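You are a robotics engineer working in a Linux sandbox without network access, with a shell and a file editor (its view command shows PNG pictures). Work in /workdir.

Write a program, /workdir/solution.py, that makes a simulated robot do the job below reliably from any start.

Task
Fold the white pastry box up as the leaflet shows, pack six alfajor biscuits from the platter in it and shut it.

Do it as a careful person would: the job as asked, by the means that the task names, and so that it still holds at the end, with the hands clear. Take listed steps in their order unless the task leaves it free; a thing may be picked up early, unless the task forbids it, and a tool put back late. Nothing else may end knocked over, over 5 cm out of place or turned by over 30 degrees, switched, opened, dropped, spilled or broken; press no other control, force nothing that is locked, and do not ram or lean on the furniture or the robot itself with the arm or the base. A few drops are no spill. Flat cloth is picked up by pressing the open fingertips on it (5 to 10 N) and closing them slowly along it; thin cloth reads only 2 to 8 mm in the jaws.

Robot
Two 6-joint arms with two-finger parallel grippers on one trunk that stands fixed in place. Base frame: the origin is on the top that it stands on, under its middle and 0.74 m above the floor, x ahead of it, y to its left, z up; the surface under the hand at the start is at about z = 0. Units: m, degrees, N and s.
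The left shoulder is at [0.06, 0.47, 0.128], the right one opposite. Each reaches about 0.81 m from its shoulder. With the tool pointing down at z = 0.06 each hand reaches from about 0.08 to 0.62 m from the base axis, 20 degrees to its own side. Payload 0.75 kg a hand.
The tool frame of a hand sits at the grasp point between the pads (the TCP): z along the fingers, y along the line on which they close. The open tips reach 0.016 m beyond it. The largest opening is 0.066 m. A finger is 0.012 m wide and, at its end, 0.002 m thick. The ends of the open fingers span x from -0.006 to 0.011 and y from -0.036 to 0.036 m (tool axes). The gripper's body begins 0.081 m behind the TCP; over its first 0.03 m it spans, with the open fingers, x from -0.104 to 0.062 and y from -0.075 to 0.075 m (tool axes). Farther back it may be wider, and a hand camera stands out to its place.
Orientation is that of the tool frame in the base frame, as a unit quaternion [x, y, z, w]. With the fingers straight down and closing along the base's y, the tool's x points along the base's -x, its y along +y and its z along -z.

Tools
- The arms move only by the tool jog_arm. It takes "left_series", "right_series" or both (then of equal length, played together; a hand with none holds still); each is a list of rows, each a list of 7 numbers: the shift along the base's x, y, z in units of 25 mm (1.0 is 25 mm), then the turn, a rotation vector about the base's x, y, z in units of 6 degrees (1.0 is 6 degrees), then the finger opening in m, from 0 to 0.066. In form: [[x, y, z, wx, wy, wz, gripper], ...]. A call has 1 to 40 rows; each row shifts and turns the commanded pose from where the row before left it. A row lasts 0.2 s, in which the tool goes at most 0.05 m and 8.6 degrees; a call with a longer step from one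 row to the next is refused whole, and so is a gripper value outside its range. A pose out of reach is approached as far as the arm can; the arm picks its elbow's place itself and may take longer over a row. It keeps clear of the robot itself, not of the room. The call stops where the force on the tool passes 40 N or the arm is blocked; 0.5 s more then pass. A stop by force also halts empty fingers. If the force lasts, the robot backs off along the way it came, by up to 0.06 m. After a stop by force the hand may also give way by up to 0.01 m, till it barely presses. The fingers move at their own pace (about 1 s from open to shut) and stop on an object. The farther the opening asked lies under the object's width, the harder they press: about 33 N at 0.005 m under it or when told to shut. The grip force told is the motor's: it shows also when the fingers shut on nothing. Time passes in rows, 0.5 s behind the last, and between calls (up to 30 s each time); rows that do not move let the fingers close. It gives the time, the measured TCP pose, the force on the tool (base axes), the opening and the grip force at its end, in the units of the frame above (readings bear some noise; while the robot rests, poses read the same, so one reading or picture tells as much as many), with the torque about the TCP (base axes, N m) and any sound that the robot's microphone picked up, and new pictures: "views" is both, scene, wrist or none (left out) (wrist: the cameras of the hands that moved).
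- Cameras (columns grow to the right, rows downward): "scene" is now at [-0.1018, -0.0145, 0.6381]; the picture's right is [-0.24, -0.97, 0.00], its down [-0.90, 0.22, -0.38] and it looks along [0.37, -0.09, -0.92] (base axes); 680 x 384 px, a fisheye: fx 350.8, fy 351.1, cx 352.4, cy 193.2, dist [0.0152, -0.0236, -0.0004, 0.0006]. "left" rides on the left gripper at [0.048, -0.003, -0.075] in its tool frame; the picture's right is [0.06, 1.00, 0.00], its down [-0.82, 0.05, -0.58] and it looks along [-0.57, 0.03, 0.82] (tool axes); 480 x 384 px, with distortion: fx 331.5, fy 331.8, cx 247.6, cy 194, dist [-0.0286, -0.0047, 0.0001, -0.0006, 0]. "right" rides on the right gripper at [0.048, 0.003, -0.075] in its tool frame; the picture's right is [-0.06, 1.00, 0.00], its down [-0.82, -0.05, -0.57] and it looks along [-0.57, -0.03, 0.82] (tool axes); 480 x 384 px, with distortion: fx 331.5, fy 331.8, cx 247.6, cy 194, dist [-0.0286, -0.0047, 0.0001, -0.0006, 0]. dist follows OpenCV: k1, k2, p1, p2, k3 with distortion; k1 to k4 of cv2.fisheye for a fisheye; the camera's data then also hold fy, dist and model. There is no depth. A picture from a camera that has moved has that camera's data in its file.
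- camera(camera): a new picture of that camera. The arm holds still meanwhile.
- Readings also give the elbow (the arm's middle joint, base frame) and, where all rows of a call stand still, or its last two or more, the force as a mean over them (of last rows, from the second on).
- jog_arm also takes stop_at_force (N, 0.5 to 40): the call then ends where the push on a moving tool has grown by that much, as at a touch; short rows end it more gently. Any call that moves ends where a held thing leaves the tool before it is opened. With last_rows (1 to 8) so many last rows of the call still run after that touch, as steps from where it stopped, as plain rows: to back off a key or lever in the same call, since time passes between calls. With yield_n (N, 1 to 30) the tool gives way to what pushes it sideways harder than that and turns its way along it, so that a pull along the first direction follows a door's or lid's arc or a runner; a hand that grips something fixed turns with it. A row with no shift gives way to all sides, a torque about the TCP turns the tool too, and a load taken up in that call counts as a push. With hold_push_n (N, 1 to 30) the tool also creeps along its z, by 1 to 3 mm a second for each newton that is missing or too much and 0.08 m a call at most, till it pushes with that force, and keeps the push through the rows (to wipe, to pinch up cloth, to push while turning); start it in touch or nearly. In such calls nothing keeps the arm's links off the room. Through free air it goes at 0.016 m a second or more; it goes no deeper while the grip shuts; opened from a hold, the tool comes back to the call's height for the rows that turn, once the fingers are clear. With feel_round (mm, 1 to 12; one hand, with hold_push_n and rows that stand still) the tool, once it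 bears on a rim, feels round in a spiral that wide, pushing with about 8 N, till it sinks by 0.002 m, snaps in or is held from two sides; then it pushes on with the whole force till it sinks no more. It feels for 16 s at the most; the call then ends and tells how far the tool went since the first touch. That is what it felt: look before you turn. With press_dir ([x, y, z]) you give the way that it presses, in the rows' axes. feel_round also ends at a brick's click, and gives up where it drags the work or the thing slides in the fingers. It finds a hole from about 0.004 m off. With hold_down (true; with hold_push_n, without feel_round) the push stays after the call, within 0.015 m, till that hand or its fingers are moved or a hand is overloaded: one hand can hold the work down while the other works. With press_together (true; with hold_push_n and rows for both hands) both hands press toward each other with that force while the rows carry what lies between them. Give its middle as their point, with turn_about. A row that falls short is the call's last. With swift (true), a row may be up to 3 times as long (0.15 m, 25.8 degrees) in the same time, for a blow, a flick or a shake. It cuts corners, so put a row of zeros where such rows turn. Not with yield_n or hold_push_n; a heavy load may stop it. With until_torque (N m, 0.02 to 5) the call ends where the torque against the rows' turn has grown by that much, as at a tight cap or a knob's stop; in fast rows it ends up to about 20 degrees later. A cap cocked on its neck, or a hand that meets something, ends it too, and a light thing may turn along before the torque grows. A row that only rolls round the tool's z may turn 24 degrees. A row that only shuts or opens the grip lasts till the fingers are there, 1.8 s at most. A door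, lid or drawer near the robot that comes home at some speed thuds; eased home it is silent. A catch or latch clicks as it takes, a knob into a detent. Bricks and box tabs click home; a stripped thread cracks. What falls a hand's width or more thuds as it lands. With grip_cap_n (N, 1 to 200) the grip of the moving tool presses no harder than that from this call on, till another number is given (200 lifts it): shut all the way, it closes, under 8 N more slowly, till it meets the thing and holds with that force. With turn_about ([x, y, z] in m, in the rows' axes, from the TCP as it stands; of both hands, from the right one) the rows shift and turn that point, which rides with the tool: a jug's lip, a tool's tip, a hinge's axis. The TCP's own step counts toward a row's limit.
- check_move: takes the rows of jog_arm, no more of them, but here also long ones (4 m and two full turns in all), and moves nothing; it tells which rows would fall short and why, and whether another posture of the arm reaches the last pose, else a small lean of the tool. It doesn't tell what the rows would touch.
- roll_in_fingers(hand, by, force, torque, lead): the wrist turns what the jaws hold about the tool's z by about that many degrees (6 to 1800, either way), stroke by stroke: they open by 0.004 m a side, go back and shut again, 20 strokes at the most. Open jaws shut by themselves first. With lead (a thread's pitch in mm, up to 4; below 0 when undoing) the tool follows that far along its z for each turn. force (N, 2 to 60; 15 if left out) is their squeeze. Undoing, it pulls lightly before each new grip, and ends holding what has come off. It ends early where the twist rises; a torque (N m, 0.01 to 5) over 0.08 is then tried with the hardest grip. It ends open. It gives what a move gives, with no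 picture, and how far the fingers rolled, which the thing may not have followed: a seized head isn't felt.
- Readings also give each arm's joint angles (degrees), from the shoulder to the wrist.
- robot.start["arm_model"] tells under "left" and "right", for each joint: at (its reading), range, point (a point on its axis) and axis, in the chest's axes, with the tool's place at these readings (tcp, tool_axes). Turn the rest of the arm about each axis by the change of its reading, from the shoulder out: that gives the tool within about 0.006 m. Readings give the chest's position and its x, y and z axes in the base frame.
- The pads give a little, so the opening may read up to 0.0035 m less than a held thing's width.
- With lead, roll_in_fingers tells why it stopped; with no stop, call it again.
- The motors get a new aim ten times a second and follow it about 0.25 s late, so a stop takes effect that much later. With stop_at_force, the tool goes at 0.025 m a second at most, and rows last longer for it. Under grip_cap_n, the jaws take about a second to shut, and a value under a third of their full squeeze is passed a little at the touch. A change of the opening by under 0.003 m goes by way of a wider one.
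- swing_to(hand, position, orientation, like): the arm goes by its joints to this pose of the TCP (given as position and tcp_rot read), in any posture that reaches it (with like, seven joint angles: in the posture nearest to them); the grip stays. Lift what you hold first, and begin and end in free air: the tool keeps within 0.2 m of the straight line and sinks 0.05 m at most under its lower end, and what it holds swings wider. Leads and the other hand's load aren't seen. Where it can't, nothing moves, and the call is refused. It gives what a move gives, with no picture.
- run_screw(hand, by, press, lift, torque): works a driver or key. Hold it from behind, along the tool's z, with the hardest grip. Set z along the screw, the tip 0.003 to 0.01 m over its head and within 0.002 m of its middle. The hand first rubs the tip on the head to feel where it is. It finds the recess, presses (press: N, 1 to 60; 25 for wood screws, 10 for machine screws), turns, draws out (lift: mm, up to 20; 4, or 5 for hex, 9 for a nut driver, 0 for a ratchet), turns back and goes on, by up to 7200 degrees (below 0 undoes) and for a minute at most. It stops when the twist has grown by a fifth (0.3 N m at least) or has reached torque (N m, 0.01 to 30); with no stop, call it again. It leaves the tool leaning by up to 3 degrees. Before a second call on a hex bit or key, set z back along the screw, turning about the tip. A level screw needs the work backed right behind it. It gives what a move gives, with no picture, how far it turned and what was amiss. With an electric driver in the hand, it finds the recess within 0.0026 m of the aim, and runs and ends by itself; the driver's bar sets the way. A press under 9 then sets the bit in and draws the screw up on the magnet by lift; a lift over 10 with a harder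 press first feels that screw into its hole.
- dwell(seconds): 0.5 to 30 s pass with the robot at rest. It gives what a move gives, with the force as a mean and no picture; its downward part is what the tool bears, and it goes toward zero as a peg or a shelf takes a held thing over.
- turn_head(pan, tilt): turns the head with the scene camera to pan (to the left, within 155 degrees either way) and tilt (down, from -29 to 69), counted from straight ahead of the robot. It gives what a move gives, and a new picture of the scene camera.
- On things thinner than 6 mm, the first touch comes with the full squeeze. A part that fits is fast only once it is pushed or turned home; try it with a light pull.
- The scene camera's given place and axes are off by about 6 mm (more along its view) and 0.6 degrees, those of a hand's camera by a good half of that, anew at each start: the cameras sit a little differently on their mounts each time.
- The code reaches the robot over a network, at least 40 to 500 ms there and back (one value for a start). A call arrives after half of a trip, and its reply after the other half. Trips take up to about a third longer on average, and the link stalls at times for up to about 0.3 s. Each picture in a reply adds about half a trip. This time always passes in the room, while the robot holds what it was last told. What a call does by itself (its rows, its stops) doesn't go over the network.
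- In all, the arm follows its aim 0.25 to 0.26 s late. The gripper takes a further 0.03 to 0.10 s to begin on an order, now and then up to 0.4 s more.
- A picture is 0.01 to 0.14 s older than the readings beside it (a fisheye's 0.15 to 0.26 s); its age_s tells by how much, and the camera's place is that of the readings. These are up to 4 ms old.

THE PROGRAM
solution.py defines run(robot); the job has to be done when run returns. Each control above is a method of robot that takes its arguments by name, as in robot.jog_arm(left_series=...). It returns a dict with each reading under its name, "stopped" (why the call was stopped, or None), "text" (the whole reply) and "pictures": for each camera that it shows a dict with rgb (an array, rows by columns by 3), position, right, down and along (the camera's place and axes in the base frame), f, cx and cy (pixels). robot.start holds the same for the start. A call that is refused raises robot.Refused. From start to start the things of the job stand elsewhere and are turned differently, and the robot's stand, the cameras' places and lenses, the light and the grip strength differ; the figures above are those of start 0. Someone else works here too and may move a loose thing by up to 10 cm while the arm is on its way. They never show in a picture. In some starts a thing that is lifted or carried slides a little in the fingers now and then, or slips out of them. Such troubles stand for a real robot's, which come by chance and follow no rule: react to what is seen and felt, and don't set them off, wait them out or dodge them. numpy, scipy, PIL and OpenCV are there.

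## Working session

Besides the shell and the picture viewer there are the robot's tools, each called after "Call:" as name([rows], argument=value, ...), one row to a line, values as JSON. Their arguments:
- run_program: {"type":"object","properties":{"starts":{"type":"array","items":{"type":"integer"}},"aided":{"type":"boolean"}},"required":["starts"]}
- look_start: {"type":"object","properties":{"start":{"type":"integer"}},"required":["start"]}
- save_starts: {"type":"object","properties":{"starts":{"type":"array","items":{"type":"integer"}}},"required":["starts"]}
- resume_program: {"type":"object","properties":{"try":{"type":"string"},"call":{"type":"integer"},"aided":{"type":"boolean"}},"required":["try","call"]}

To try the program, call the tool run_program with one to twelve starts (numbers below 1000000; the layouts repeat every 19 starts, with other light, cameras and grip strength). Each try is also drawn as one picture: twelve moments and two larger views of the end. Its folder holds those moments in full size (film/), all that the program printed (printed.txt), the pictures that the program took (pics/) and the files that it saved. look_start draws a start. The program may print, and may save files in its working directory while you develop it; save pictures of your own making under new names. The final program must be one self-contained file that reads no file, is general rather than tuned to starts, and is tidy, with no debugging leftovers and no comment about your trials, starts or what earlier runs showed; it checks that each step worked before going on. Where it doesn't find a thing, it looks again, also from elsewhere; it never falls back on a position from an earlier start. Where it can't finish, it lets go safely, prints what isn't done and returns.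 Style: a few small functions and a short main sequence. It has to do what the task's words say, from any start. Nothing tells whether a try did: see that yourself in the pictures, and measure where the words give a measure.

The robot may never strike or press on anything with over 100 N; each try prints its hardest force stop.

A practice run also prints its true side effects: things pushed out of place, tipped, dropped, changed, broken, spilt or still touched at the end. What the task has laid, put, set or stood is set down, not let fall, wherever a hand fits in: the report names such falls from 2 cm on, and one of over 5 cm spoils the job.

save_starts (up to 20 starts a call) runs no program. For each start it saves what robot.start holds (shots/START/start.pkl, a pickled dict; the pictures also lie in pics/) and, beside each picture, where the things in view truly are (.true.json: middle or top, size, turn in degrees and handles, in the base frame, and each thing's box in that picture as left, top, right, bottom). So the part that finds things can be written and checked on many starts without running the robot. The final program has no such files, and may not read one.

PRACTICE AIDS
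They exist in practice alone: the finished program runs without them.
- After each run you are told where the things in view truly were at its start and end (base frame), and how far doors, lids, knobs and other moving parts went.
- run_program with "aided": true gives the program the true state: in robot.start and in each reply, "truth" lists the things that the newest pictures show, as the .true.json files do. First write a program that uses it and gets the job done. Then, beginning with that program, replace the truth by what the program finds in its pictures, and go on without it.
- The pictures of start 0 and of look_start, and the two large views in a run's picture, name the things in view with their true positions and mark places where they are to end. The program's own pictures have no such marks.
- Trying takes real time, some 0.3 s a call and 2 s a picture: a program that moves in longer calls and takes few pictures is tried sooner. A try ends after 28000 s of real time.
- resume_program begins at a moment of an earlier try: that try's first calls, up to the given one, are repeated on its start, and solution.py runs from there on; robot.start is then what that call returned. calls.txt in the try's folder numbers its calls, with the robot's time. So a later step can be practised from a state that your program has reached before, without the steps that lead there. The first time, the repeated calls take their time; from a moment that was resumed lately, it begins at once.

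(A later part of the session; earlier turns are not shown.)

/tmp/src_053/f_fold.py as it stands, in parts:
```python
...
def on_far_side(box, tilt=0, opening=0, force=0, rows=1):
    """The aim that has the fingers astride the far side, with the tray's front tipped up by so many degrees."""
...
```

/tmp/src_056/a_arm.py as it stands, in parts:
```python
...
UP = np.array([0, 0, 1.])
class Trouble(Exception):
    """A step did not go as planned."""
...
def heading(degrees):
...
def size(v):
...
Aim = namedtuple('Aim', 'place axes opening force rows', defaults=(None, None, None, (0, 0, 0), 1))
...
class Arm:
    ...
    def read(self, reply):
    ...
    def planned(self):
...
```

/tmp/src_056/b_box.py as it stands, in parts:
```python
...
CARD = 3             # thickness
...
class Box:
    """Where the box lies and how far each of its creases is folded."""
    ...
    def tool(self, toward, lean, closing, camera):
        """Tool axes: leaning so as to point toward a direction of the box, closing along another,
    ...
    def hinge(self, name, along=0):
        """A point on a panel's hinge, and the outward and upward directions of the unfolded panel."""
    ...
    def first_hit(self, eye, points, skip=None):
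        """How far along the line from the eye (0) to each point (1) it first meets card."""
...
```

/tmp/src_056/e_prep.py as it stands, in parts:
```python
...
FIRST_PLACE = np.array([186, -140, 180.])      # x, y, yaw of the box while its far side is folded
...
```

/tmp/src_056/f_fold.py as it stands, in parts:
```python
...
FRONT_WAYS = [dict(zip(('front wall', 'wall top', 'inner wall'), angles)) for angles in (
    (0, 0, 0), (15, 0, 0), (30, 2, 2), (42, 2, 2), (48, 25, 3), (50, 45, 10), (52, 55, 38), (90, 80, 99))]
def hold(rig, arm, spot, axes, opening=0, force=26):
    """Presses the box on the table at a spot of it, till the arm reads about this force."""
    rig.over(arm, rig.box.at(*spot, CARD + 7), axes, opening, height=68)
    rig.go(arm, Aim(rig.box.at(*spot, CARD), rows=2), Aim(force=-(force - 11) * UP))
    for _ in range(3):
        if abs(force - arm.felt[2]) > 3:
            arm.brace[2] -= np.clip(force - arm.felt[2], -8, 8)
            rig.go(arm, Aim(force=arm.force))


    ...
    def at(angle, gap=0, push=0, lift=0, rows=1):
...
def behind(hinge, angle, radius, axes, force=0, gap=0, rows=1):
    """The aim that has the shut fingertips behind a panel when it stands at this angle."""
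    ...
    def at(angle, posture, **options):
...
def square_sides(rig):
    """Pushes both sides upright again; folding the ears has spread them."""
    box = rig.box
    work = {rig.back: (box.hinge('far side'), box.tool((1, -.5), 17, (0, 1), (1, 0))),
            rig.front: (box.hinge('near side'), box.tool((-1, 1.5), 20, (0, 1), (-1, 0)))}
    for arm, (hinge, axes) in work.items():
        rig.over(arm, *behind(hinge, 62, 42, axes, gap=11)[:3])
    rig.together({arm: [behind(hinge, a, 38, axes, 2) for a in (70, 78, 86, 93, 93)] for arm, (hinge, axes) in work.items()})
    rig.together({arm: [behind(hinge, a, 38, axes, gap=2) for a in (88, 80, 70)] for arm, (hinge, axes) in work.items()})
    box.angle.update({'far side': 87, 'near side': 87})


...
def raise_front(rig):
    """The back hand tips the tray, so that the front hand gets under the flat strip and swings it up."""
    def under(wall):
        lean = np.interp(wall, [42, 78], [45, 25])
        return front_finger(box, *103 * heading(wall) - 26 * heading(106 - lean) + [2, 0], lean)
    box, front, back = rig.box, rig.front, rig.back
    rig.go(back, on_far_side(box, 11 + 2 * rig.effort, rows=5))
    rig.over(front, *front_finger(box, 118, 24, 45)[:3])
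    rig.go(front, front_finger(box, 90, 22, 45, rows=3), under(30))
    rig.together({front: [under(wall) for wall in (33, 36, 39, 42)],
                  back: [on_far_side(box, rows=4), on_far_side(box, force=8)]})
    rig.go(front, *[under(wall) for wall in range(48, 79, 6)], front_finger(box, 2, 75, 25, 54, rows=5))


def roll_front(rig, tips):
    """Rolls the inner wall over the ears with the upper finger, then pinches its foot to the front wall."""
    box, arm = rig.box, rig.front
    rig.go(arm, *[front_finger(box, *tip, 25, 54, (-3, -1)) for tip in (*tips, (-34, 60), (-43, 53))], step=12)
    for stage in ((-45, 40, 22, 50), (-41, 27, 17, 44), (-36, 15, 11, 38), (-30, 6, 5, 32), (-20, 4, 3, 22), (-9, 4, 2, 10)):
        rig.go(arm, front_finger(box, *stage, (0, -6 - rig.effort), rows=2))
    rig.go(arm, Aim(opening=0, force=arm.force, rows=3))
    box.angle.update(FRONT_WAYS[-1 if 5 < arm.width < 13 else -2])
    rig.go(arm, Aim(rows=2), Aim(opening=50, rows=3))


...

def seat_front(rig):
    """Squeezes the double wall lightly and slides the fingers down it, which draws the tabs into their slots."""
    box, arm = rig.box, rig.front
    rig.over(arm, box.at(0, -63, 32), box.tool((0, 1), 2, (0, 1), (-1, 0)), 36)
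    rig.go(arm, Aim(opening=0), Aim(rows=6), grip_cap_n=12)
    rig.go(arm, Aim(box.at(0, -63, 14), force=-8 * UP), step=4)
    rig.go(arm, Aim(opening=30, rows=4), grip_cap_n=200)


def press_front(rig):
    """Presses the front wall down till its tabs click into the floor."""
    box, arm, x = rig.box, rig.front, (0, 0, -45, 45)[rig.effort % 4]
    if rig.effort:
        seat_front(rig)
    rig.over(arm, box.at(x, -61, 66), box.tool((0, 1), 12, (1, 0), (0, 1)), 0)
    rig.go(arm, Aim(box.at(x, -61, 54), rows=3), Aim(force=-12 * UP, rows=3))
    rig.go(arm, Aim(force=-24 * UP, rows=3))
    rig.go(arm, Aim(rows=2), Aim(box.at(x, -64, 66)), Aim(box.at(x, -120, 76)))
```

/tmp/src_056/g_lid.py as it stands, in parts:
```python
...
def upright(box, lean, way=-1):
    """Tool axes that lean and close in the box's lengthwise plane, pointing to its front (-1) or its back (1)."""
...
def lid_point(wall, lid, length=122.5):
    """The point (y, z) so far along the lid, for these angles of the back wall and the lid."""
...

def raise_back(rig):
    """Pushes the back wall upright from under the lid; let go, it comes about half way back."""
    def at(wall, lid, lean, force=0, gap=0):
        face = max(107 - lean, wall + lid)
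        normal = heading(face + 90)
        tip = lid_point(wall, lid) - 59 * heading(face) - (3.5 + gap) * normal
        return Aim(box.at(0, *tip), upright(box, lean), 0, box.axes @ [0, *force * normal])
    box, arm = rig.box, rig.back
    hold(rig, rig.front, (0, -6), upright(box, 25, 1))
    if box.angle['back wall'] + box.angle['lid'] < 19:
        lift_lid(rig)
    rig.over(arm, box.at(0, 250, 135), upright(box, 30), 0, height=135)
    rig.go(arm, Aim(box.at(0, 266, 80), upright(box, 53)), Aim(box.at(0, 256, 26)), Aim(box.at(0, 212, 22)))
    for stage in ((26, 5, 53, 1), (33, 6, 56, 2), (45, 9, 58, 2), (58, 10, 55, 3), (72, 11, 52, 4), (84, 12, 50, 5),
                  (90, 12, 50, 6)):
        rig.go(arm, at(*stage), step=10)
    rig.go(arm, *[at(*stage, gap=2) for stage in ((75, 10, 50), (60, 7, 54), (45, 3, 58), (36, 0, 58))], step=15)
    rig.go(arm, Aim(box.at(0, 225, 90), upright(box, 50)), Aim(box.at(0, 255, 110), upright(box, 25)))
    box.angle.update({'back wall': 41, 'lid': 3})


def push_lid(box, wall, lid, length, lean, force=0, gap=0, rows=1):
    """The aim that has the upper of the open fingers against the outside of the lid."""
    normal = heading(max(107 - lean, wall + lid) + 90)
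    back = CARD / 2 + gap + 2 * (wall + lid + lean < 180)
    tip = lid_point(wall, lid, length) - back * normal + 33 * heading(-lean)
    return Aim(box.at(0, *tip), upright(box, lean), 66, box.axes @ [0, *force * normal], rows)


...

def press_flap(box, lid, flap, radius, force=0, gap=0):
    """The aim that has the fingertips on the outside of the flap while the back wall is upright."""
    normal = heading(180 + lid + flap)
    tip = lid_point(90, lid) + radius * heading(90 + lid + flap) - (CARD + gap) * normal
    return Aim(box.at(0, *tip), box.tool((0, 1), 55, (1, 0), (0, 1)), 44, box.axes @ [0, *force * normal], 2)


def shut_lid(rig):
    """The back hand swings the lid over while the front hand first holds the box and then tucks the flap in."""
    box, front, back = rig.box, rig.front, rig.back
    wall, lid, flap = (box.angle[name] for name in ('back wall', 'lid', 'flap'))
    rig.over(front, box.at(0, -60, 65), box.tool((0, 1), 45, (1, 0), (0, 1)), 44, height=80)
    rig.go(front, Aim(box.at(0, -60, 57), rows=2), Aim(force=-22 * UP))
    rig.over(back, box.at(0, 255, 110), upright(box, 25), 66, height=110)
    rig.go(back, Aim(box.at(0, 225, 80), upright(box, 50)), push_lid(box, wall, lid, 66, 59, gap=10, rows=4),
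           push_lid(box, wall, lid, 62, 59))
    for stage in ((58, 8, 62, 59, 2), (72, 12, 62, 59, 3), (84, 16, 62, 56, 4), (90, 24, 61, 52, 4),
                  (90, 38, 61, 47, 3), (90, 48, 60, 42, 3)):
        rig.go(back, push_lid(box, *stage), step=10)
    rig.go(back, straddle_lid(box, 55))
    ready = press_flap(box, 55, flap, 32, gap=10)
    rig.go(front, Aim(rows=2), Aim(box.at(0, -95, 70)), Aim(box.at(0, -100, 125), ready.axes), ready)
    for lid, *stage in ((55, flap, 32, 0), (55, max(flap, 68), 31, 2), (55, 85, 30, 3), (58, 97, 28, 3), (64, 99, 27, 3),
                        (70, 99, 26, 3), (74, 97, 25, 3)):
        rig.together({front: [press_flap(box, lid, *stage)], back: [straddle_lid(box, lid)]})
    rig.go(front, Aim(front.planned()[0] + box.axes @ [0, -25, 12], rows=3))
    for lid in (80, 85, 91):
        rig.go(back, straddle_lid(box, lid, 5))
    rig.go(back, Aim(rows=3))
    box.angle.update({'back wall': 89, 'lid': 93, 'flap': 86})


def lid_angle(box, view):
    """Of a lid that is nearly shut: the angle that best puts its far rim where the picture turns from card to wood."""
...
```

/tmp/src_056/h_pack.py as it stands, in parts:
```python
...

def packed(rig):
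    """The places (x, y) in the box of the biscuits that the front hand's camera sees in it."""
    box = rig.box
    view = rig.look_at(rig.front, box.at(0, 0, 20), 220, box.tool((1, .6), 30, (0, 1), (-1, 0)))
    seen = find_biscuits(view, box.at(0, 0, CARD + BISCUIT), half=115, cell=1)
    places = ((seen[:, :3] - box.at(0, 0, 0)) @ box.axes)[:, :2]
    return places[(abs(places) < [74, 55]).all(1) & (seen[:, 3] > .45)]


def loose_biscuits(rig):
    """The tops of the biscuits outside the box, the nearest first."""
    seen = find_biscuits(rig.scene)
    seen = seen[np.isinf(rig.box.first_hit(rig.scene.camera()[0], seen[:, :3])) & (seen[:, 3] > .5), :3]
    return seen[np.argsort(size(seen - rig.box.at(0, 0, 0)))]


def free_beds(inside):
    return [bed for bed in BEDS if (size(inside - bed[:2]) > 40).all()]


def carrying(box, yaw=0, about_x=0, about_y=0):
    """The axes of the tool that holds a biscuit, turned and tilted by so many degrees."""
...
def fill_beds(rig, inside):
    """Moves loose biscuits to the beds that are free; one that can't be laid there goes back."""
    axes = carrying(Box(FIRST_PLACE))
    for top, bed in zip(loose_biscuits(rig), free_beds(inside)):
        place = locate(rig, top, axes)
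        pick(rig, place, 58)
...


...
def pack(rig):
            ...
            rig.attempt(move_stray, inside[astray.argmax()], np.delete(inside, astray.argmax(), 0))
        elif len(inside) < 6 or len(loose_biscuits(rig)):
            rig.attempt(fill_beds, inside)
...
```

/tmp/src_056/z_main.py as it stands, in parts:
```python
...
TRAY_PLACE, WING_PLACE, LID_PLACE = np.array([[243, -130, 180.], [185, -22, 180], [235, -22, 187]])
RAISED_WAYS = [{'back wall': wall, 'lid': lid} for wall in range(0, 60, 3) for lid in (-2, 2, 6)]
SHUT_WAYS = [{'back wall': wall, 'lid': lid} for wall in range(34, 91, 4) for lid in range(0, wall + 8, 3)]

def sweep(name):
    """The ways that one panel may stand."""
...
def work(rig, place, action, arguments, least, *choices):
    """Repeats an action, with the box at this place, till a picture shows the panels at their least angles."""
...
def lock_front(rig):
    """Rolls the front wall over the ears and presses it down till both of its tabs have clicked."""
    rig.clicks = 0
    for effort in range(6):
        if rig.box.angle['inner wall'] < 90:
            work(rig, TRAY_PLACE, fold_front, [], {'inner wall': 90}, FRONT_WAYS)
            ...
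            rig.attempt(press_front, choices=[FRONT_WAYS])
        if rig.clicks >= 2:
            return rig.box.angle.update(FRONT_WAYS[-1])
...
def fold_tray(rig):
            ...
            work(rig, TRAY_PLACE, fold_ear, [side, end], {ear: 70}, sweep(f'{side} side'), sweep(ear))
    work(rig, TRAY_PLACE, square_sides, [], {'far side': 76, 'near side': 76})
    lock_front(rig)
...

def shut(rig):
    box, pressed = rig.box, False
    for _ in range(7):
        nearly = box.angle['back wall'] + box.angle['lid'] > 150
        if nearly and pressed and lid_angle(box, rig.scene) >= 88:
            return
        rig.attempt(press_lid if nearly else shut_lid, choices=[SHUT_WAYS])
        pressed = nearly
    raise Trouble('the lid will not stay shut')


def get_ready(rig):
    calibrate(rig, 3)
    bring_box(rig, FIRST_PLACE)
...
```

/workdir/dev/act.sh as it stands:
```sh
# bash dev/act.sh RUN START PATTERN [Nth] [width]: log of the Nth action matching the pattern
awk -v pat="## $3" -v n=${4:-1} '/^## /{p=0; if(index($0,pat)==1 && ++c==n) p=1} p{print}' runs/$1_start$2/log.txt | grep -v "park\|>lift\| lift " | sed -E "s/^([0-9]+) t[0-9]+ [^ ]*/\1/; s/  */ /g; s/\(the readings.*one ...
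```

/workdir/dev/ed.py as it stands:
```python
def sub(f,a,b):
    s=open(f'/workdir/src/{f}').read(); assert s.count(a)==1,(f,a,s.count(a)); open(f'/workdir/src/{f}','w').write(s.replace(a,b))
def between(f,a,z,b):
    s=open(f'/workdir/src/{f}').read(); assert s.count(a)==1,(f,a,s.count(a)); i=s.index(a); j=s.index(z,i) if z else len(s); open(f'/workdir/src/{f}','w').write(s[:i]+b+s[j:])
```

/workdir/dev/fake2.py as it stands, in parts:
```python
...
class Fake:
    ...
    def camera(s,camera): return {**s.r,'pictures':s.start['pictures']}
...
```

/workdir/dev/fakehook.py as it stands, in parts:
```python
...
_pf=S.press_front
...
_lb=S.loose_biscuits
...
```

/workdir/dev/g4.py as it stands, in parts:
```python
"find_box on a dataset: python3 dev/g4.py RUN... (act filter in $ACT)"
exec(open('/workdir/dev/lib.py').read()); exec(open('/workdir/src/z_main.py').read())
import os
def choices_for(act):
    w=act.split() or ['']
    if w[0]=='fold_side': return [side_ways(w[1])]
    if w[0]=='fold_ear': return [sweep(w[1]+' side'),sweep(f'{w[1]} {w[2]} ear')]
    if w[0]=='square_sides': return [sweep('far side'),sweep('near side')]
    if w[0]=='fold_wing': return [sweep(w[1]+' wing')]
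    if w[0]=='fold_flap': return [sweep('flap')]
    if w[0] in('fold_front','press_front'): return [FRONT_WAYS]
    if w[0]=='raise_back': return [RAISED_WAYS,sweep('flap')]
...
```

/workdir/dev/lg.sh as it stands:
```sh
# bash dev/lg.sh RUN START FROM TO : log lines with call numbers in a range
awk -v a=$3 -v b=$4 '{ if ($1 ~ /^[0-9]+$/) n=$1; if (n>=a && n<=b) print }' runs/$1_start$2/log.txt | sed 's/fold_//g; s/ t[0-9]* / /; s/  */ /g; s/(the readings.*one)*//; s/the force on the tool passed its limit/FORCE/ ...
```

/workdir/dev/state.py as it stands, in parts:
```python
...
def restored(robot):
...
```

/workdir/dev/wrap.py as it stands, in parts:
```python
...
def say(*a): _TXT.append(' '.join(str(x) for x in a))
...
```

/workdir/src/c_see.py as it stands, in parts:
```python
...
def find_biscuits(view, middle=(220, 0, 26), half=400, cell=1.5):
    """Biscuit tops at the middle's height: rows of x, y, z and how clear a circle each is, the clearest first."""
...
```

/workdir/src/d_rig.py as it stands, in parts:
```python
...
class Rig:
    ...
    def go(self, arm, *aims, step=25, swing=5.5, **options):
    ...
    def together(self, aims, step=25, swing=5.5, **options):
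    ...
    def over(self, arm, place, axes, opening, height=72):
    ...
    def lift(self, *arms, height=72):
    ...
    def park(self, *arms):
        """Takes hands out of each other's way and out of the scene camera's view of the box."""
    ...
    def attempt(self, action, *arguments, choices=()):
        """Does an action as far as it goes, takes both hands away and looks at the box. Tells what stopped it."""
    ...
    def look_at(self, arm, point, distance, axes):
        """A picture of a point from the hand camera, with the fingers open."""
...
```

```bash
cd /workdir; cat > /tmp/e.py <<'E'
exec(open('dev/ed.py').read())
f='f_fold.py'
sub(f,'''    rig.together({arm: [behind(hinge, a, 38, axes, gap=2) for a in (88, 80, 70)] for arm, (hinge, axes) in work.items()})
''','''    rig.together({arm: [Aim(arm.planned()[0] + 18 * out + 3 * UP, rows=3)] for arm, ((_, out, _), _) in work.items()})
''')
sub(f,'''    box.angle.update(FRONT_WAYS[-1 if 5 < arm.width < 13 else -2])
''','''    for _ in range(3):
        if arm.width > 11:
            rig.go(arm, Aim(opening=28, rows=3), Aim(opening=0, rows=3), Aim(rows=2))
    box.angle.update(FRONT_WAYS[-1 if 5 < arm.width < 14 else -2])
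''')
sub(f,'''    box, front, back = rig.box, rig.front, rig.back
    rig.over(back, *on_far_side(box, opening=40)[:3])
''','''    box, front, back = rig.box, rig.front, rig.back
    if rig.effort > 0:
        square_sides(rig)
    rig.over(back, *on_far_side(box, opening=40)[:3])
''')
between(f,'def seat_front','def press_front','')
between(f,'def press_front(rig):','    rig.over(arm, box.at(x, -61, 66)','''def press_front(rig, x):
    """Presses the front wall down till its tabs click into the floor."""
    box, arm = rig.box, rig.front
''')
f='z_main.py'
between(f,'    for effort in range(6):\n','        if rig.clicks >= 2','''    for x in (0, -45, 45, 0, 0):
        work(rig, TRAY_PLACE, fold_front, [], {'inner wall': 90}, FRONT_WAYS)
        if rig.clicks < 2:
            rig.attempt(press_front, x, choices=[FRONT_WAYS])
''')
sub(f,"{'far side': 76, 'near side': 76}","{'far side': 80, 'near side': 80}")
sub(f,"for lid in range(0, wall + 8, 3)]","for lid in range(-24, wall + 8, 3)]")
between(f,'def shut(rig):','def get_ready','''def shut(rig):
    box, pressed, rig.effort = rig.box, False, -1
    for _ in range(8):
        nearly = box.angle['back wall'] + box.angle['lid'] > 150
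        if nearly and pressed and lid_angle(box, rig.scene) >= 88:
            return
        rig.effort = min(2, rig.effort + (not nearly))
        rig.attempt(press_lid if nearly else shut_lid, choices=[SHUT_WAYS, sweep('flap')])
        pressed = nearly
    raise Trouble('the lid will not stay shut')


''')
f='g_lid.py'
sub(f,'''def raise_back(rig):''','''def pass_lid(rig):
    """Takes the back hand, shut, down past the end of the raised lid."""
    rig.over(rig.back, rig.box.at(0, 250, 135), upright(rig.box, 30), 0, height=135)
    rig.go(rig.back, Aim(rig.box.at(0, 266, 80), upright(rig.box, 53)))


def raise_back(rig):''')
sub(f,'''    rig.over(arm, box.at(0, 250, 135), upright(box, 30), 0, height=135)
    rig.go(arm, Aim(box.at(0, 266, 80), upright(box, 53)), Aim(box.at(0, 256, 26)), Aim(box.at(0, 212, 22)))
''','''    pass_lid(rig)
    rig.go(arm, Aim(box.at(0, 256, 26)), Aim(box.at(0, 212, 22)))
''')
between(f,'def push_lid','def press_flap','''def push_lid(box, wall, lid, length, lean, force, opening=66):
    """The aim that has the upper of the open fingers against the outside of the lid."""
    normal = heading(max(107 - lean, wall + lid) + 90)
    back = CARD / 2 + 2 * (wall + lid + lean < 180)
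    tip = lid_point(wall, lid, length) - back * normal + opening / 2 * heading(-lean)
    return Aim(box.at(0, *tip), upright(box, lean), opening, box.axes @ [0, *force * normal])


def straddle_lid(box, lid, force=2, opening=66):
    """The aim that has one finger on the upright back wall and the other on the lid."""
    low, along = np.array([68.5, 42]), heading(90 + lid)
    start = lid_point(90, lid, 0) + CARD / 2 * heading(lid) - low
    span = start + along * (np.sqrt((start @ along)**2 + opening**2 - start @ start) - start @ along)
    return Aim(box.at(0, *low + span / 2), upright(box, np.degrees(np.arctan2(span[1], -span[0]))), opening,
               box.axes @ [0, *force * heading(180 + lid)], 2)


def swing_lid(rig):
    """Pushes the back wall upright and the lid half way over; a lid that is bent already is pushed near its hinge."""
    box, arm = rig.box, rig.back
    wall, lid = box.angle['back wall'], box.angle['lid']
    pass_lid(rig)
    if lid < 13:
        rig.go(arm, Aim(box.at(0, 228, 46)), push_lid(box, 45, 5, 66, 58, 1)._replace(rows=6))
        for stage in ((58, 8, 62, 59, 2), (72, 12, 62, 59, 3), (84, 16, 62, 56, 4), (90, 24, 61, 52, 4),
                      (90, 38, 61, 47, 3), (90, 48, 60, 42, 3)):
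            rig.go(arm, push_lid(box, *stage), step=10)
    else:
        rig.go(arm, push_lid(box, max(43, wall - 10), min(lid, 55), 20, 58, 0, 30))
        for angle in np.linspace(max(50, wall), 87, 4):
            rig.go(arm, push_lid(box, angle, min(lid, 55), 20, 58, 3, 30), step=6)
        rig.go(arm, *[straddle_lid(box, 55, 3, opening) for opening in (30, 42, 54)])
    rig.go(arm, straddle_lid(box, 55))


''')
between(f,"    wall, lid, flap = (box.angle[name] for name in ('back wall', 'lid', 'flap'))\n","    rig.over(front, box.at(0, -60, 65)","")
between(f,"    rig.over(back, box.at(0, 255, 110)","        rig.together({front: [press_flap","""    swing_lid(rig)
    ready, most = press_flap(box, 55, 35, 32, gap=10), 103 + 3 * rig.effort
    rig.go(front, Aim(rows=2), Aim(box.at(0, -95, 70)), Aim(box.at(0, -100, 136), ready.axes), ready)
    for lid, *stage in ((55, 48, 32, 0), (55, 68, 31, 2), (55, 85, 29, 4), (57, 100, 27, 5), (63, most, 26, 5),
                        (69, most + 1, 25, 5), (74, most, 23, 5)):
""")
f='h_pack.py'
between(f,'def packed(rig):','    seen = find_biscuits(view, box.at','''def look_down(rig, point, distance):
    return rig.look_at(rig.front, point, distance, rig.box.tool((1, .6), 30, (0, 1), (-1, 0)))


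def packed(rig):
    """The places (x, y) in the box of the biscuits that the front hand's camera sees in it."""
    box = rig.box
    view = look_down(rig, box.at(0, 0, 20), 220)
''')
between(f,'def loose_biscuits','def free_beds','''def loose_biscuits(rig, view):
    """The tops of the biscuits outside the box, the nearest first."""
    seen = find_biscuits(view)
    seen = seen[np.isinf(rig.box.first_hit(view.camera()[0], seen[:, :3])) & (seen[:, 3] > .5), :3]
    return seen[np.argsort(size(seen - rig.box.at(0, 0, 0)))]


''')
sub(f,'''    axes = carrying(Box(FIRST_PLACE))
    for top, bed in zip(loose_biscuits(rig), free_beds(inside)):
''','''    axes, tops = carrying(Box(FIRST_PLACE)), loose_biscuits(rig, rig.scene)
    for spot in rig.box.at(0, -130, 0), rig.box.at(0, -250, 0):
        if not len(tops):
            tops = loose_biscuits(rig, look_down(rig, spot, 300))
    for top, bed in zip(tops, free_beds(inside)):
''')
sub(f,'len(loose_biscuits(rig)):','len(loose_biscuits(rig, rig.scene)):')
E
python3 /tmp/e.py; bash dev/mk2.sh; cat dev/fakehook.py | head -40; cat dev/st.py; cat dev/mk2.sh; OMP_NUM_THREADS=1 python3 dev/fake2.py 13 2>&1 | tail -30 | cut -c1-220
```

```text
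S.calibrate=lambda rig,n:[S.survey(rig,a,n) for a in rig.arms]
S.edge_share=lambda *a:1
def _g(box,view,choices):
    if choices and choices[0] is S.FRONT_WAYS: box.angle.update(S.FRONT_WAYS[-1])
    return 0
S.gauge=_g
def _find(G,*ch):
    G.scene=G.view()
    if not calls[0]: S.search(G.box,G.scene); tr(G.box,G.scene); calls[0]=1
    _g(G.box,None,ch)
S._find0=_find
_pf=S.press_front
def press_front(rig): rig.effort=1; _pf(rig); rig.clicks=2
S.press_front=press_front
S.check_held=lambda a:None
def _pk(G,o=S._packed0):
    o(G); G.done=1; return np.array(S.BEDS)[:,:2]
S._packed0=_pk
_lb=S.loose_biscuits
S.loose_biscuits=lambda G:[] if hasattr(G,'done') else _lb(G)
def _fb(view,middle=(220,0,26),half=400,cell=1.5):
    return fb(view) if half==400 else np.array([[*middle,1.]])
S.find_biscuits=_fb
S.lid_angle=lambda *a:93
"python3 dev/st.py RUN START CALL -> dev/state.py (rig state for resume_program)"
import sys; sys.path.insert(0,'/workdir/dev')
from lib import *
run,s,call=map(int,sys.argv[1:4]); L=geo.load(run,s); N=[n for n in notes(run,s) if n[1]=='view']
n=[n for n in N if n[0]>call][0][3]; after=[x for x in N if x[0]>call][1:2]
pose=lambda r,a:(np.array(r[a+'_position'])*1000,Rotation.from_quat(r[a+'_tcp_rot']).as_matrix())
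cmd={a:pose(L[0][2],a) for a in('left','right')}
for nm,k,r in L[:call+1]:
    if nm!='jog_arm': continue
    for a in cmd:
        p,R=cmd[a]
        for w in k[a+'_series']: p=p+25*np.array(w[:3]); R=turn(np.radians(w[3:6])*6)@R
        cmd[a]=pose(r,a) if r['stopped'] or any('reach' in key for key in r) else (p,R)
T={}
for x in N:
    if x[0]<=call+1: T=x[3]['truth']
S=dict(flip=n['flip'],pose=n['pose'].tolist(),angle={k:float(v) for k,v in (after[0][3] if after else n)['angle'].items()},head=n['head'].tolist(),zero=[z.tolist() for z in n['zero']],mount=[z.tolist() for z in n['mount']],cmd={a:(p.tolist(),R.tolist()) for a,(p,R) in cmd.items()},truth={k:v for k,v in T.items() if k!='pose'})
S['angle']={k:float(T.get(k,v)) if abs(v)>0 else 0. for k,v in n['angle'].items()}
open('/workdir/dev/state.py','w').write('''

STATE=%r
def restored(robot):
    S=STATE; rig=Rig(robot,robot.start,S['flip']); rig.box.pose[:]=S['pose']; rig.box.angle.update(S['angle']); rig.head[:]=S['head']
    for a,z,m in zip(rig.arms,S['zero'],S['mount']):
        a.zero[:]=z; a.mount[:]=m; a.anchor(); p,R=map(np.array,S['cmd'][a.name]); a.sent=rig.mirror@p,rig.mirror@R@rig.mirror
        sag,fr=sag_and_friction(*chain(a.side,a.joints)); a.trail=np.clip(a.reading-sag-joints_for(a.side,*a.sent),-fr,fr)
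    _truth.__defaults__[0].update(S['truth']); rig.find_box(); return rig
'''%S)
print(L[call][0],{k:round(v) for k,v in S['angle'].items() if v},[ (cmd[a][0]-pose(L[call][2],a)[0]).round(1) for a in cmd])
cd /workdir; cat src/*.py "$@" dev/wrap.py > solution.py; python3 -m py_compile solution.py
== start 13 time 420 calls 189
 _att
    say('##',action.__name__,*[x for x in a if isinstance(x,str)],G.effort); return _att0(G,action,*a,**k)
                                                                                    ~~~~~^^^^^^^^^^^^^^^^^
  File "/workdir/solution.py", line 730, in attempt
    action(self, *arguments)
    ~~~~~~^^^^^^^^^^^^^^^^^^
TypeError: press_front() takes 1 positional argument but 2 were given

   : F reach 17@1
   survey: K base 27@15
   side far: K leaflet 12@80
   ear near back: K base 25@131, K jump -29@131
   ear near front: F pole 29@155, hands 14@156
   front: hands 18@179
```

```bash
cd /workdir; python3 - <<'E'
s=open('dev/fakehook.py').read()
s=s.replace("def press_front(rig): rig.effort=1; _pf(rig); rig.clicks=2","""def press_front(rig,x):
    _pf(rig,x); rig.clicks=2
    if 'RETRY' in os.environ:
        for w in (3,5): rig.park(*rig.arms); S.say('## retry front',w); rig.box.angle.update(S.FRONT_WAYS[w]); S.square_sides(rig)
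        rig.box.angle.update(S.FRONT_WAYS[-1])""")
s=s.replace("S.loose_biscuits=lambda G:[] if hasattr(G,'done') else _lb(G)","S.loose_biscuits=lambda G,v:[] if hasattr(G,'done') or ('RETRY' in os.environ and not G.__dict__.setdefault('n',[1,1,0]).pop(0)==0) else _lb(G,G.scene)")
s+='''
import os
if 'RETRY' in os.environ:
    _sl=S.shut_lid
    def shut_lid(rig):
        for w,l in ((52,50),(44,15)): S.say('## retry lid',w); rig.box.angle.update({'back wall':w,'lid':l,'flap':40}); S.swing_lid(rig); rig.lift(*rig.arms); rig.park(*rig.arms)
        rig.box.angle.update({'back wall':36,'lid':0,'flap':48}); S.say('## shut'); _sl(rig)
    S.shut_lid=shut_lid
'''
open('dev/fakehook.py','w').write('import os\n'+s)
E
RETRY=1 OMP_NUM_THREADS=1 python3 dev/fake2.py 13 0 2>&1 | tail -40 | cut -c1-260
```

```text
== start 13 time 884 calls 411
PRINT The box is folded, packed with six biscuits and shut.
   : F reach 17@1
   survey: K base 27@15
   side far: K leaflet 12@80
   ear near back: K base 25@131, K jump -29@131
   ear near front: F pole 29@155, hands 14@156
   front: hands 18@179
   retry front: F finger inner wall 0@200
   wing far: F near back ear 0@214, K leaflet 11@223, hands 10@226
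   wing near: F far back ear 0@232, hands 10@244
   flap: F far back ear 8@257, F near back ear 8@257
   retry lid: K flap 0@369, K lid 0@371, K far wing 0@372, K finger flap 0@376, K finger lid 0@376
   shut: F q5 15@378, K flap 0@382, K lid 0@384, K far wing 0@384
== start 0 time 881 calls 409
PRINT The box is folded, packed with six biscuits and shut.
   survey: K base 27@13
   ear near back: K base 25@129, K jump -29@129
   ear near front: F pole 29@153, hands 14@154
   front: hands 18@177
   retry front: F finger inner wall 0@198
   wing far: F near back ear 0@212, hands 10@224
   wing near: F far back ear 0@230, hands 10@242
   flap: F far back ear 8@255, F near back ear 8@255
   retry lid: K flap 0@367, K lid 0@369, K far wing 0@370, K finger flap 0@374, K finger lid 0@374
   shut: K flap 0@380, K lid 0@382, K far wing 0@382
```

```bash
cd /workdir; python3 - <<'E'
exec(open('dev/ed.py').read())
sub('f_fold.py',"rig.over(arm, *behind(hinge, 62, 42, axes, gap=11)[:3])","rig.over(arm, *behind(hinge, 62, 42, axes, gap=11)[:3], height=105)")
E
bash dev/lg.sh 053 13 196 200 120; bash dev/lg.sh 056 0 350 354 120; python3 dev/st.py 53 13 198; sed 's/^STATE=/STATE_A=/' dev/state.py | grep "^STATE_A" > dev/stateA.py; python3 dev/st.py 56 0 352; 
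cat > dev/y2.py <<'E'
def run(robot):
    global STATE
    if robot.start['time']<700:
        STATE=STATE_A; rig=restored(robot); rig.box.angle.update(FRONT_WAYS[-1]); lock_front(rig)
    else:
        rig=restored(robot); rig.box.angle.update({'back wall':51,'lid':49}); shut(rig)
E
bash dev/mk2.sh dev/state.py dev/stateA.py dev/y2.py; grep -n "^198\|^ *198" runs/053_start13/calls.txt | cut -c1-100; grep "^ *352" runs/056_start0/calls.txt | cut -c1-100
```

```text
196 press_front F(214 -26 76) e(0.9 0.2 1.7) f(4 -12 -1) g0 | 
197 lift F(214 -26 76) e(0.5 1.5 0.8) f(5 -13 1) g0 K(280 -370 150) e(-1.1 -1.4 0.6) f(4 2 -1) g40 | 
198 park F(280 280 150) e(1.0 -2.1 3.0) f(6 -6 0) g40 K(280 -370 150) e(-1.1 -1.2 0.9) f(2 1 -2) g40 | 
199 box (217 -146 182) moved (-0.1 -0.5 0.0) err (-6.5 0.4 -0.3) share 0.54
## press_front 1
200 press_front>over F(261 -84 66) e(-1.6 3.5 -7.4) f(-3 11 -0) g0 | 
350 shut>shut_lid K(230 -52 47) e(1.1 0.5 6.4) f(-2 -6 0) g66 | BW=90 L=86 F=28
351 shut>lift F(219 66 73) e(1.3 1.0 3.0) f(3 -6 -3) g44 K(230 -52 72) e(-1.2 -0.7 -3.2) f(0 0 -6) g66 | BW=88 L=76 F=45
352 shut>park F(280 280 150) e(-0.1 0.1 0.2) f(2 -1 -5) g40 K(280 -370 150) e(-1.6 2.5 0.8) f(6 3 -0) g40 | L=49 F=47
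353 box (229 -5 185) moved (2.7 10.9 0.2) err (-6.7 2.8 0.2) share 0.57 BW 50/88 L 48/49
## shut_lid 0
354 shut>shut_lid>over F(224 54 65) e(-2.2 0.2 -0.8) f(1 -1 4) g44 | NBE=88
jog_arm {'front wall': 90, 'wall top': 70, 'inner wall': 108, 'far side': 89, 'far front ear': 90, 'far back ear': 85, 'near side': 89, 'near front ear': 90, 'near back ear': 87} [array([3.4, 0.1, 3.5]), array([ 5.6, -6.8, -9.5])]
jog_arm {'front wall': 89, 'wall top': 89, 'inner wall': 90, 'back wall': 88, 'lid': 49, 'flap': 47, 'far side': 89, 'far front ear': 84, 'far back ear': 90, 'far wing': 91, 'near side': 89, 'near front ear': 90, 'near back ear': 90, 'near wing': 90} [array([ 0.9, -2.9,  6.6]), array([ 1.1, -1.1, -7.1])]
198:198 497.2 s jog_arm
352 822.4 s jog_arm
```

Call:
resume_program(try="053_start13", call=198, aided=true)

```text
start 13: the program ran to its end; ended at 588 s after 35 calls; force stops 1, the hardest at 40 N; side effects: none; picture: runs/058_start13/film.png
truly, at the start (base frame, m): white pastry box middle [0.158, 0.119, 0.002], turned -115.0 degrees; alfajor biscuit middle [0.219, -0.205, 0.017], turned 58.0 degrees; white pastry box inside top [0.16, 0.119, 0.003], turned -115.0 degrees; alfajor biscuit middle [0.235, -0.132, 0.017], turned 8.0 degrees; alfajor biscuit middle [0.161, -0.117, 0.017], turned -92.0 degrees; alfajor biscuit middle [0.146, -0.189, 0.017], turned -42.0 degrees; alfajor biscuit middle [0.072, -0.173, 0.017], turned -142.0 degrees; alfajor biscuit middle [0.088, -0.101, 0.017], turned 168.0 degrees; white pastry box lid middle [0.32, 0.043, 0.002], turned to -0.0 degrees (shut 90.0, open 0.0); white pastry box right lid wing middle [0.279, -0.051, 0.002], turned to 0.0 degrees (shut 90.0, open 0.0); white pastry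 box back wall middle [0.241, 0.08, 0.002], turned to -0.0 degrees (shut 90.0, open 0.0); white pastry box lid flap middle [0.394, 0.009, 0.002], turned to 0.0 degrees (shut 90.0, open 0.0); white pastry box right back ear middle [0.193, -0.023, 0.002], turned to 0.0 degrees (shut 90.0, open 0.0); white pastry box left lid wing middle [0.366, 0.136, 0.002], turned to 0.0 degrees (shut 90.0, open 0.0); white pastry box left back ear middle [0.289, 0.184, 0.002], turned to 0.0 degrees (shut 90.0, open 0.0); white pastry box right side middle [0.11, 0.016, 0.002], turned to -0.0 degrees (shut 90.0, open 0.0)
truly, at the end (base frame, m): white pastry box middle [0.242, 0.132, 0.002], turned 0.0 degrees; alfajor biscuit middle [0.219, -0.205, 0.017], turned 58.0 degrees; white pastry box inside top [0.242, 0.133, 0.003], turned 0.0 degrees; alfajor biscuit middle [0.235, -0.132, 0.017], turned 8.0 degrees; alfajor biscuit middle [0.161, -0.117, 0.017], turned -92.0 degrees; alfajor biscuit middle [0.146, -0.189, 0.017], turned -42.0 degrees; alfajor biscuit middle [0.072, -0.173, 0.017], turned -142.0 degrees; alfajor biscuit middle [0.088, -0.101, 0.017], turned 168.0 degrees; white pastry box lid flap middle [0.243, 0.392, 0.002], turned to 0.5 degrees (shut 90.0, open 0.0); white pastry box lid middle [0.242, 0.31, 0.002], turned to -0.0 degrees (shut 90.0, open 0.0); white pastry box right lid wing middle [0.346, 0.313, 0.002], turned to 0.6 degrees (shut 90.0, open 0.0); white pastry box right back ear middle [0.304, 0.197, 0.027], turned to 84.6 degrees (shut 90.0, open 0.0); white pastry box back wall middle [0.242, 0.223, 0.002], turned to -0.1 degrees (shut 90.0, open 0.0); white pastry box left lid wing middle [0.139, 0.313, 0.002], turned to 0.4 degrees (shut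 90.0, open 0.0); platter middle [0.153, -0.153, 0.006], turned -102.0 degrees; white pastry box left back ear middle [0.181, 0.196, 0.027], turned to 87.0 degrees (shut 90.0, open 0.0)
truly, parts that move: white pastry box lid turns from 90 (shut) to 0 (open) degrees: -0 at the start, -0.1 to 4 on the way, -0 at the end; white pastry box right lid wing turns from 90 (shut) to 0 (open) degrees: 0 at the start, 0 to 0.6 on the way, 0.6 at the end; white pastry box back wall turns from 90 (shut) to 0 (open) degrees: -0 at the start, -0.6 to 4.8 on the way, -0.1 at the end; white pastry box lid flap turns from 90 (shut) to 0 (open) degrees: 0 at the start, 0 to 0.5 on the way, 0.5 at the end; white pastry box right back ear turns from 90 (shut) to 0 (open) degrees: 0 at the start, -61.8 to 166.6 on the way, 84.6 at the end; white pastry box left lid wing turns from 90 (shut) to 0 (open) degrees: 0 at the start, 0 to 0.5 on the way, 0.4 at the end; white pastry box left back ear turns from 90 (shut) to 0 (open) degrees: 0 at the start, -56.2 to 170.9 on the way, 87 at the end; white pastry box right side turns from 90 (shut) to 0 (open) degrees: -0 at the start, -0.1 to 156.7 on the way, 88.8 at the end
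```

Call:
resume_program(try="056_start0", call=352, aided=true)

```text
start 0: the program ran to its end; ended at 905 s after 36 calls; force stops 0; side effects: none; picture: runs/059_start0/film.png
truly, at the start (base frame, m): white pastry box middle [0.152, -0.103, 0.002], turned 86.0 degrees; alfajor biscuit middle [0.182, 0.134, 0.017], turned 107.0 degrees; white pastry box inside top [0.15, -0.102, 0.003], turned 86.0 degrees; alfajor biscuit middle [0.098, 0.199, 0.017], turned -103.0 degrees; alfajor biscuit middle [0.107, 0.125, 0.017], turned -153.0 degrees; alfajor biscuit middle [0.247, 0.217, 0.017], turned 57.0 degrees; alfajor biscuit middle [0.256, 0.143, 0.017], turned 7.0 degrees; alfajor biscuit middle [0.173, 0.208, 0.017], turned 157.0 degrees; white pastry box right front ear middle [0.252, 0.004, 0.002], turned to -0.0 degrees (shut 90.0, open 0.0); white pastry box wall top middle [0.271, -0.112, 0.002], turned to -0.0 degrees (shut 90.0, open 0.0); white pastry box inner wall middle [0.299, -0.114, 0.002], turned to -0.0 degrees (shut 90.0, open 0.0); white pastry box front wall middle [0.243, -0.109, 0.002], turned to -0.0 degrees (shut 90.0, open 0.0); white pastry box right side middle [0.16, 0.011, 0.002], turned to -0.0 degrees (shut 90.0, open 0.0); platter middle [0.177, 0.171, 0.006], turned 97.0 degrees; white pastry box left front ear middle [0.235, -0.223, 0.002], turned to -0.0 degrees (shut 90.0, open 0.0); white pastry box right back ear middle [0.069, 0.018, 0.002], turned to 0.0 degrees (shut 90.0, open 0.0)
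truly, at the end (base frame, m): white pastry box middle [0.237, -0.004, 0.002], turned -175.0 degrees; platter middle [0.177, 0.171, 0.006], turned 97.0 degrees; white pastry box wall top middle [0.231, 0.059, 0.052], turned to 90.7 degrees (shut 90.0, open 0.0); white pastry box inner wall middle [0.232, 0.056, 0.027], turned to 89.8 degrees (shut 90.0, open 0.0); white pastry box lid flap middle [0.232, 0.052, 0.024], turned to 82.8 degrees (shut 90.0, open 0.0); white pastry box left side middle [0.325, 0.004, 0.027], turned to 89.8 degrees (shut 90.0, open 0.0); white pastry box lid middle [0.237, -0.011, 0.048], turned to 95.4 degrees (shut 90.0, open 0.0); white pastry box back wall middle [0.243, -0.071, 0.027], turned to 87.6 degrees (shut 90.0, open 0.0); white pastry box right side middle [0.148, -0.011, 0.027], turned to 89.8 degrees (shut 90.0, open 0.0)
truly, parts that move: white pastry box right front ear turns from 90 (shut) to 0 (open) degrees: -0 at the start, -42.1 to 170.7 on the way, 89.6 at the end; white pastry box wall top turns from 90 (shut) to 0 (open) degrees: -0 at the start, -0.2 to 97.4 on the way, 90.7 at the end; white pastry box inner wall turns from 90 (shut) to 0 (open) degrees: -0 at the start, -0 to 106.6 on the way, 89.8 at the end; white pastry box front wall turns from 90 (shut) to 0 (open) degrees: -0 at the start, -0 to 91.3 on the way, 89.5 at the end; white pastry box right side turns from 90 (shut) to 0 (open) degrees: -0 at the start, -0 to 151.2 on the way, 89.8 at the end; white pastry box left front ear turns from 90 (shut) to 0 (open) degrees: -0 at the start, -52.8 to 165.2 on the way, 89.6 at the end; white pastry box right back ear turns from 90 (shut) to 0 (open) degrees: 0 at the start, -42 to 172 on the way, 89.5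 at the end; white pastry box left side turns from 90 (shut) to 0 (open) degrees: -0 at the start, -0.1 to 154.1 on the way, 89.8 at the end
```

```bash
cd /workdir; NOE=1 bash dev/act.sh 058 13 fold_front 1 150; NOE=1 bash dev/act.sh 058 13 press_front 1 150; grep "##\|PRINT" runs/058_start13/log.txt | cut -c1-120; NOE=1 bash dev/act.sh 059 0 shut_lid 1 150;  grep "##\|PRINT\| box " runs/059_start0/log.txt
```

```text
## fold_front 0
11 K(330 -154 28) f(1 1 5) g40 | 
12 K(330 -154 28) f(3 2 8) g2 | B(243 -131 181)
13 K(330 -154 28) f(1 3 9) g2 | 
14 F(230 14 52) f(2 -1 4) g54 | 
15 F(230 -84 43) f(-5 12 -1) g54 | 
16 F(230 -87 32) f(-5 12 0) g50 | 
17 F(230 -85 22) f(-4 13 0) g44 | 
18 F(230 -83 13) f(-5 13 1) g38 | 
19 F(230 -79 6) f(-4 13 2) g32 | 
20 F(230 -74 5) f(-4 12 3) g22 | 
21 F(230 -69 5) f(7 -17 1) g10 | WT=71 B(242 -131 181)
22 F(230 -69 5) f(1 -5 0) g9 | B(242 -130 180)
23 F(230 -69 5) f(2 -2 -2) g50 | FS=89 NS=88 WT=75
25 K(330 -154 28) f(0 0 -6) g30 | 
28 box (239 -131 179) moved (-1.5 1.0 -1.1) err (-3.1 -0.4 -1.3) share 0.46 FW 90/90 WT 80/75 IW 99/108
## press_front 0
29 F(240 -70 66) f(-1 2 3) g0 | 
30 F(240 -70 54) f(0 -1 18) g0 click, click | FS=89 NS=89 WT=80
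31 F(240 -70 54) f(2 -3 27) g0 | BW=-1
32 F(241 -11 76) f(5 -11 1) g0 | 
35 box (237 -132 179) moved (-1.3 -1.0 0.4) err (-4.4 -0.2 -0.9) share 0.43 FW 90/90 WT 80/80 IW 99/108
## carry 0
## fold_front 0
## press_front 0
## shut_lid 0
4 F(225 53 65) f(2 -1 3) g44 | 
5 F(225 53 57) f(3 -2 22) g44 | 
6 K(250 -256 135) f(7 4 1) g0 | 
7 K(251 -272 80) f(1 2 4) g0 | 
8 K(239 -121 43) f(-4 -6 3) g30 | FBE=88 BW=51
9 K(238 -113 48) f(0 0 -7) g30 | 
10 K(237 -100 53) f(-2 -4 -2) g30 | BW=60
11 K(236 -85 54) f(-6 -9 7) g30 | FBE=93 BW=71
12 K(235 -71 54) f(-4 -8 5) g30 | FBE=89 BW=83
13 K(234 -56 61) f(1 -2 -4) g54 | FBE=90 BW=90 F=51
14 K(233 -51 64) f(-1 -3 -4) g66 | FW=90 FBE=89 BW=88
15 F(225 58 135) f(-3 6 0) g44 | BW=87 FWg=90 B(236 -6 185)
16 F(225 58 117) f(2 0 4) g44 K(233 -51 64) f(0 -2 -3) g66 | FW=89 BW=86
17 F(225 54 107) f(1 1 3) g44 K(233 -51 64) f(1 -2 -4) g66 | BW=85 F=65
18 F(226 47 101) f(-4 10 2) g44 K(233 -51 64) f(0 -3 -4) g66 | BW=83 F=82 B(236 -3 185)
19 F(226 42 95) f(-2 12 2) g44 K(233 -50 63) f(-5 -10 4) g66 | F=94
20 F(226 44 83) f(1 2 4) g45 K(233 -49 61) f(-4 -9 5) g66 | BW=84 F=101
21 F(226 46 71) f(0 3 2) g45 K(233 -47 58) f(-4 -11 4) g66 | BW=85 F=105
22 F(226 48 62) f(0 2 3) g45 K(233 -46 56) f(-5 -14 4) g66 | BW=86 F=107
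23 F(224 73 74) f(4 -8 -4) g44 | F=93
24 K(233 -44 53) f(-4 -8 2) g66 | BW=87 F=92
25 K(233 -44 50) f(-3 -8 1) g66 | F=88
26 K(233 -43 47) f(-3 -11 4) g66 | FBE=91 BW=88 F=86
27 K(233 -43 47) f(1 2 -3) g66 | FBE=90 F=85
 seen | NS=90 L=95
30 box (229 -2 185) moved (-0.8 4.7 0.3) err (-7.3 0.9 0.0) share 0.47 BW 86/88 L 90/95 F 87/85
3    box (230 -7 185) moved (3.4 9.0 -0.6) err (-6.0 0.9 -0.7) share 0.33
## shut_lid 0
30    box (229 -2 185) moved (-0.8 4.7 0.3) err (-7.3 0.9 0.0) share 0.47 BW 86/88 L 90/95 F 87/85
## press_lid 0
36    box (229 -3 185) moved (-0.0 -0.4 0.1) err (-7.4 0.8 0.1) share 0.48 BW 86/88 L 90/95 F 87/83
```

```bash
cd /workdir; bash dev/mk2.sh; cat dev/sum.sh
```

```text
# short summary of a run's logs: bash dev/sum.sh 053 [starts]
r=$1; shift
for d in $( [ $# -gt 0 ] && for s in "$@"; do echo runs/${r}_start$s; done || ls -d runs/${r}_start*); do echo "== $d"; python3 - $d <<'P'
import sys,re
L=open(sys.argv[1]+'/log.txt').read().split('\n'); out=[]; 
for l in L:
    if l.startswith('##'): out.append(l[3:].replace('fold_','').replace(' 0','').strip())
    elif 'PRINT' in l: out.append('!'+re.sub(r'\(the readings.*','',l[6:])[:70])
    elif l.startswith('   packed'): out.append('packed%d'%l.count('('))
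    elif 'Error' in l: out.append(l)
    elif ' box (' in l:
        m=re.search(r'share (\S+)(.*)',l); 
        if out and (m[2].strip() or float(m[1])<.55): out[-1]+=' ['+(m[1][1:]+' ' if float(m[1])<.55 else '')+m[2].strip()+']'
print('; '.join(out))
P
done
```

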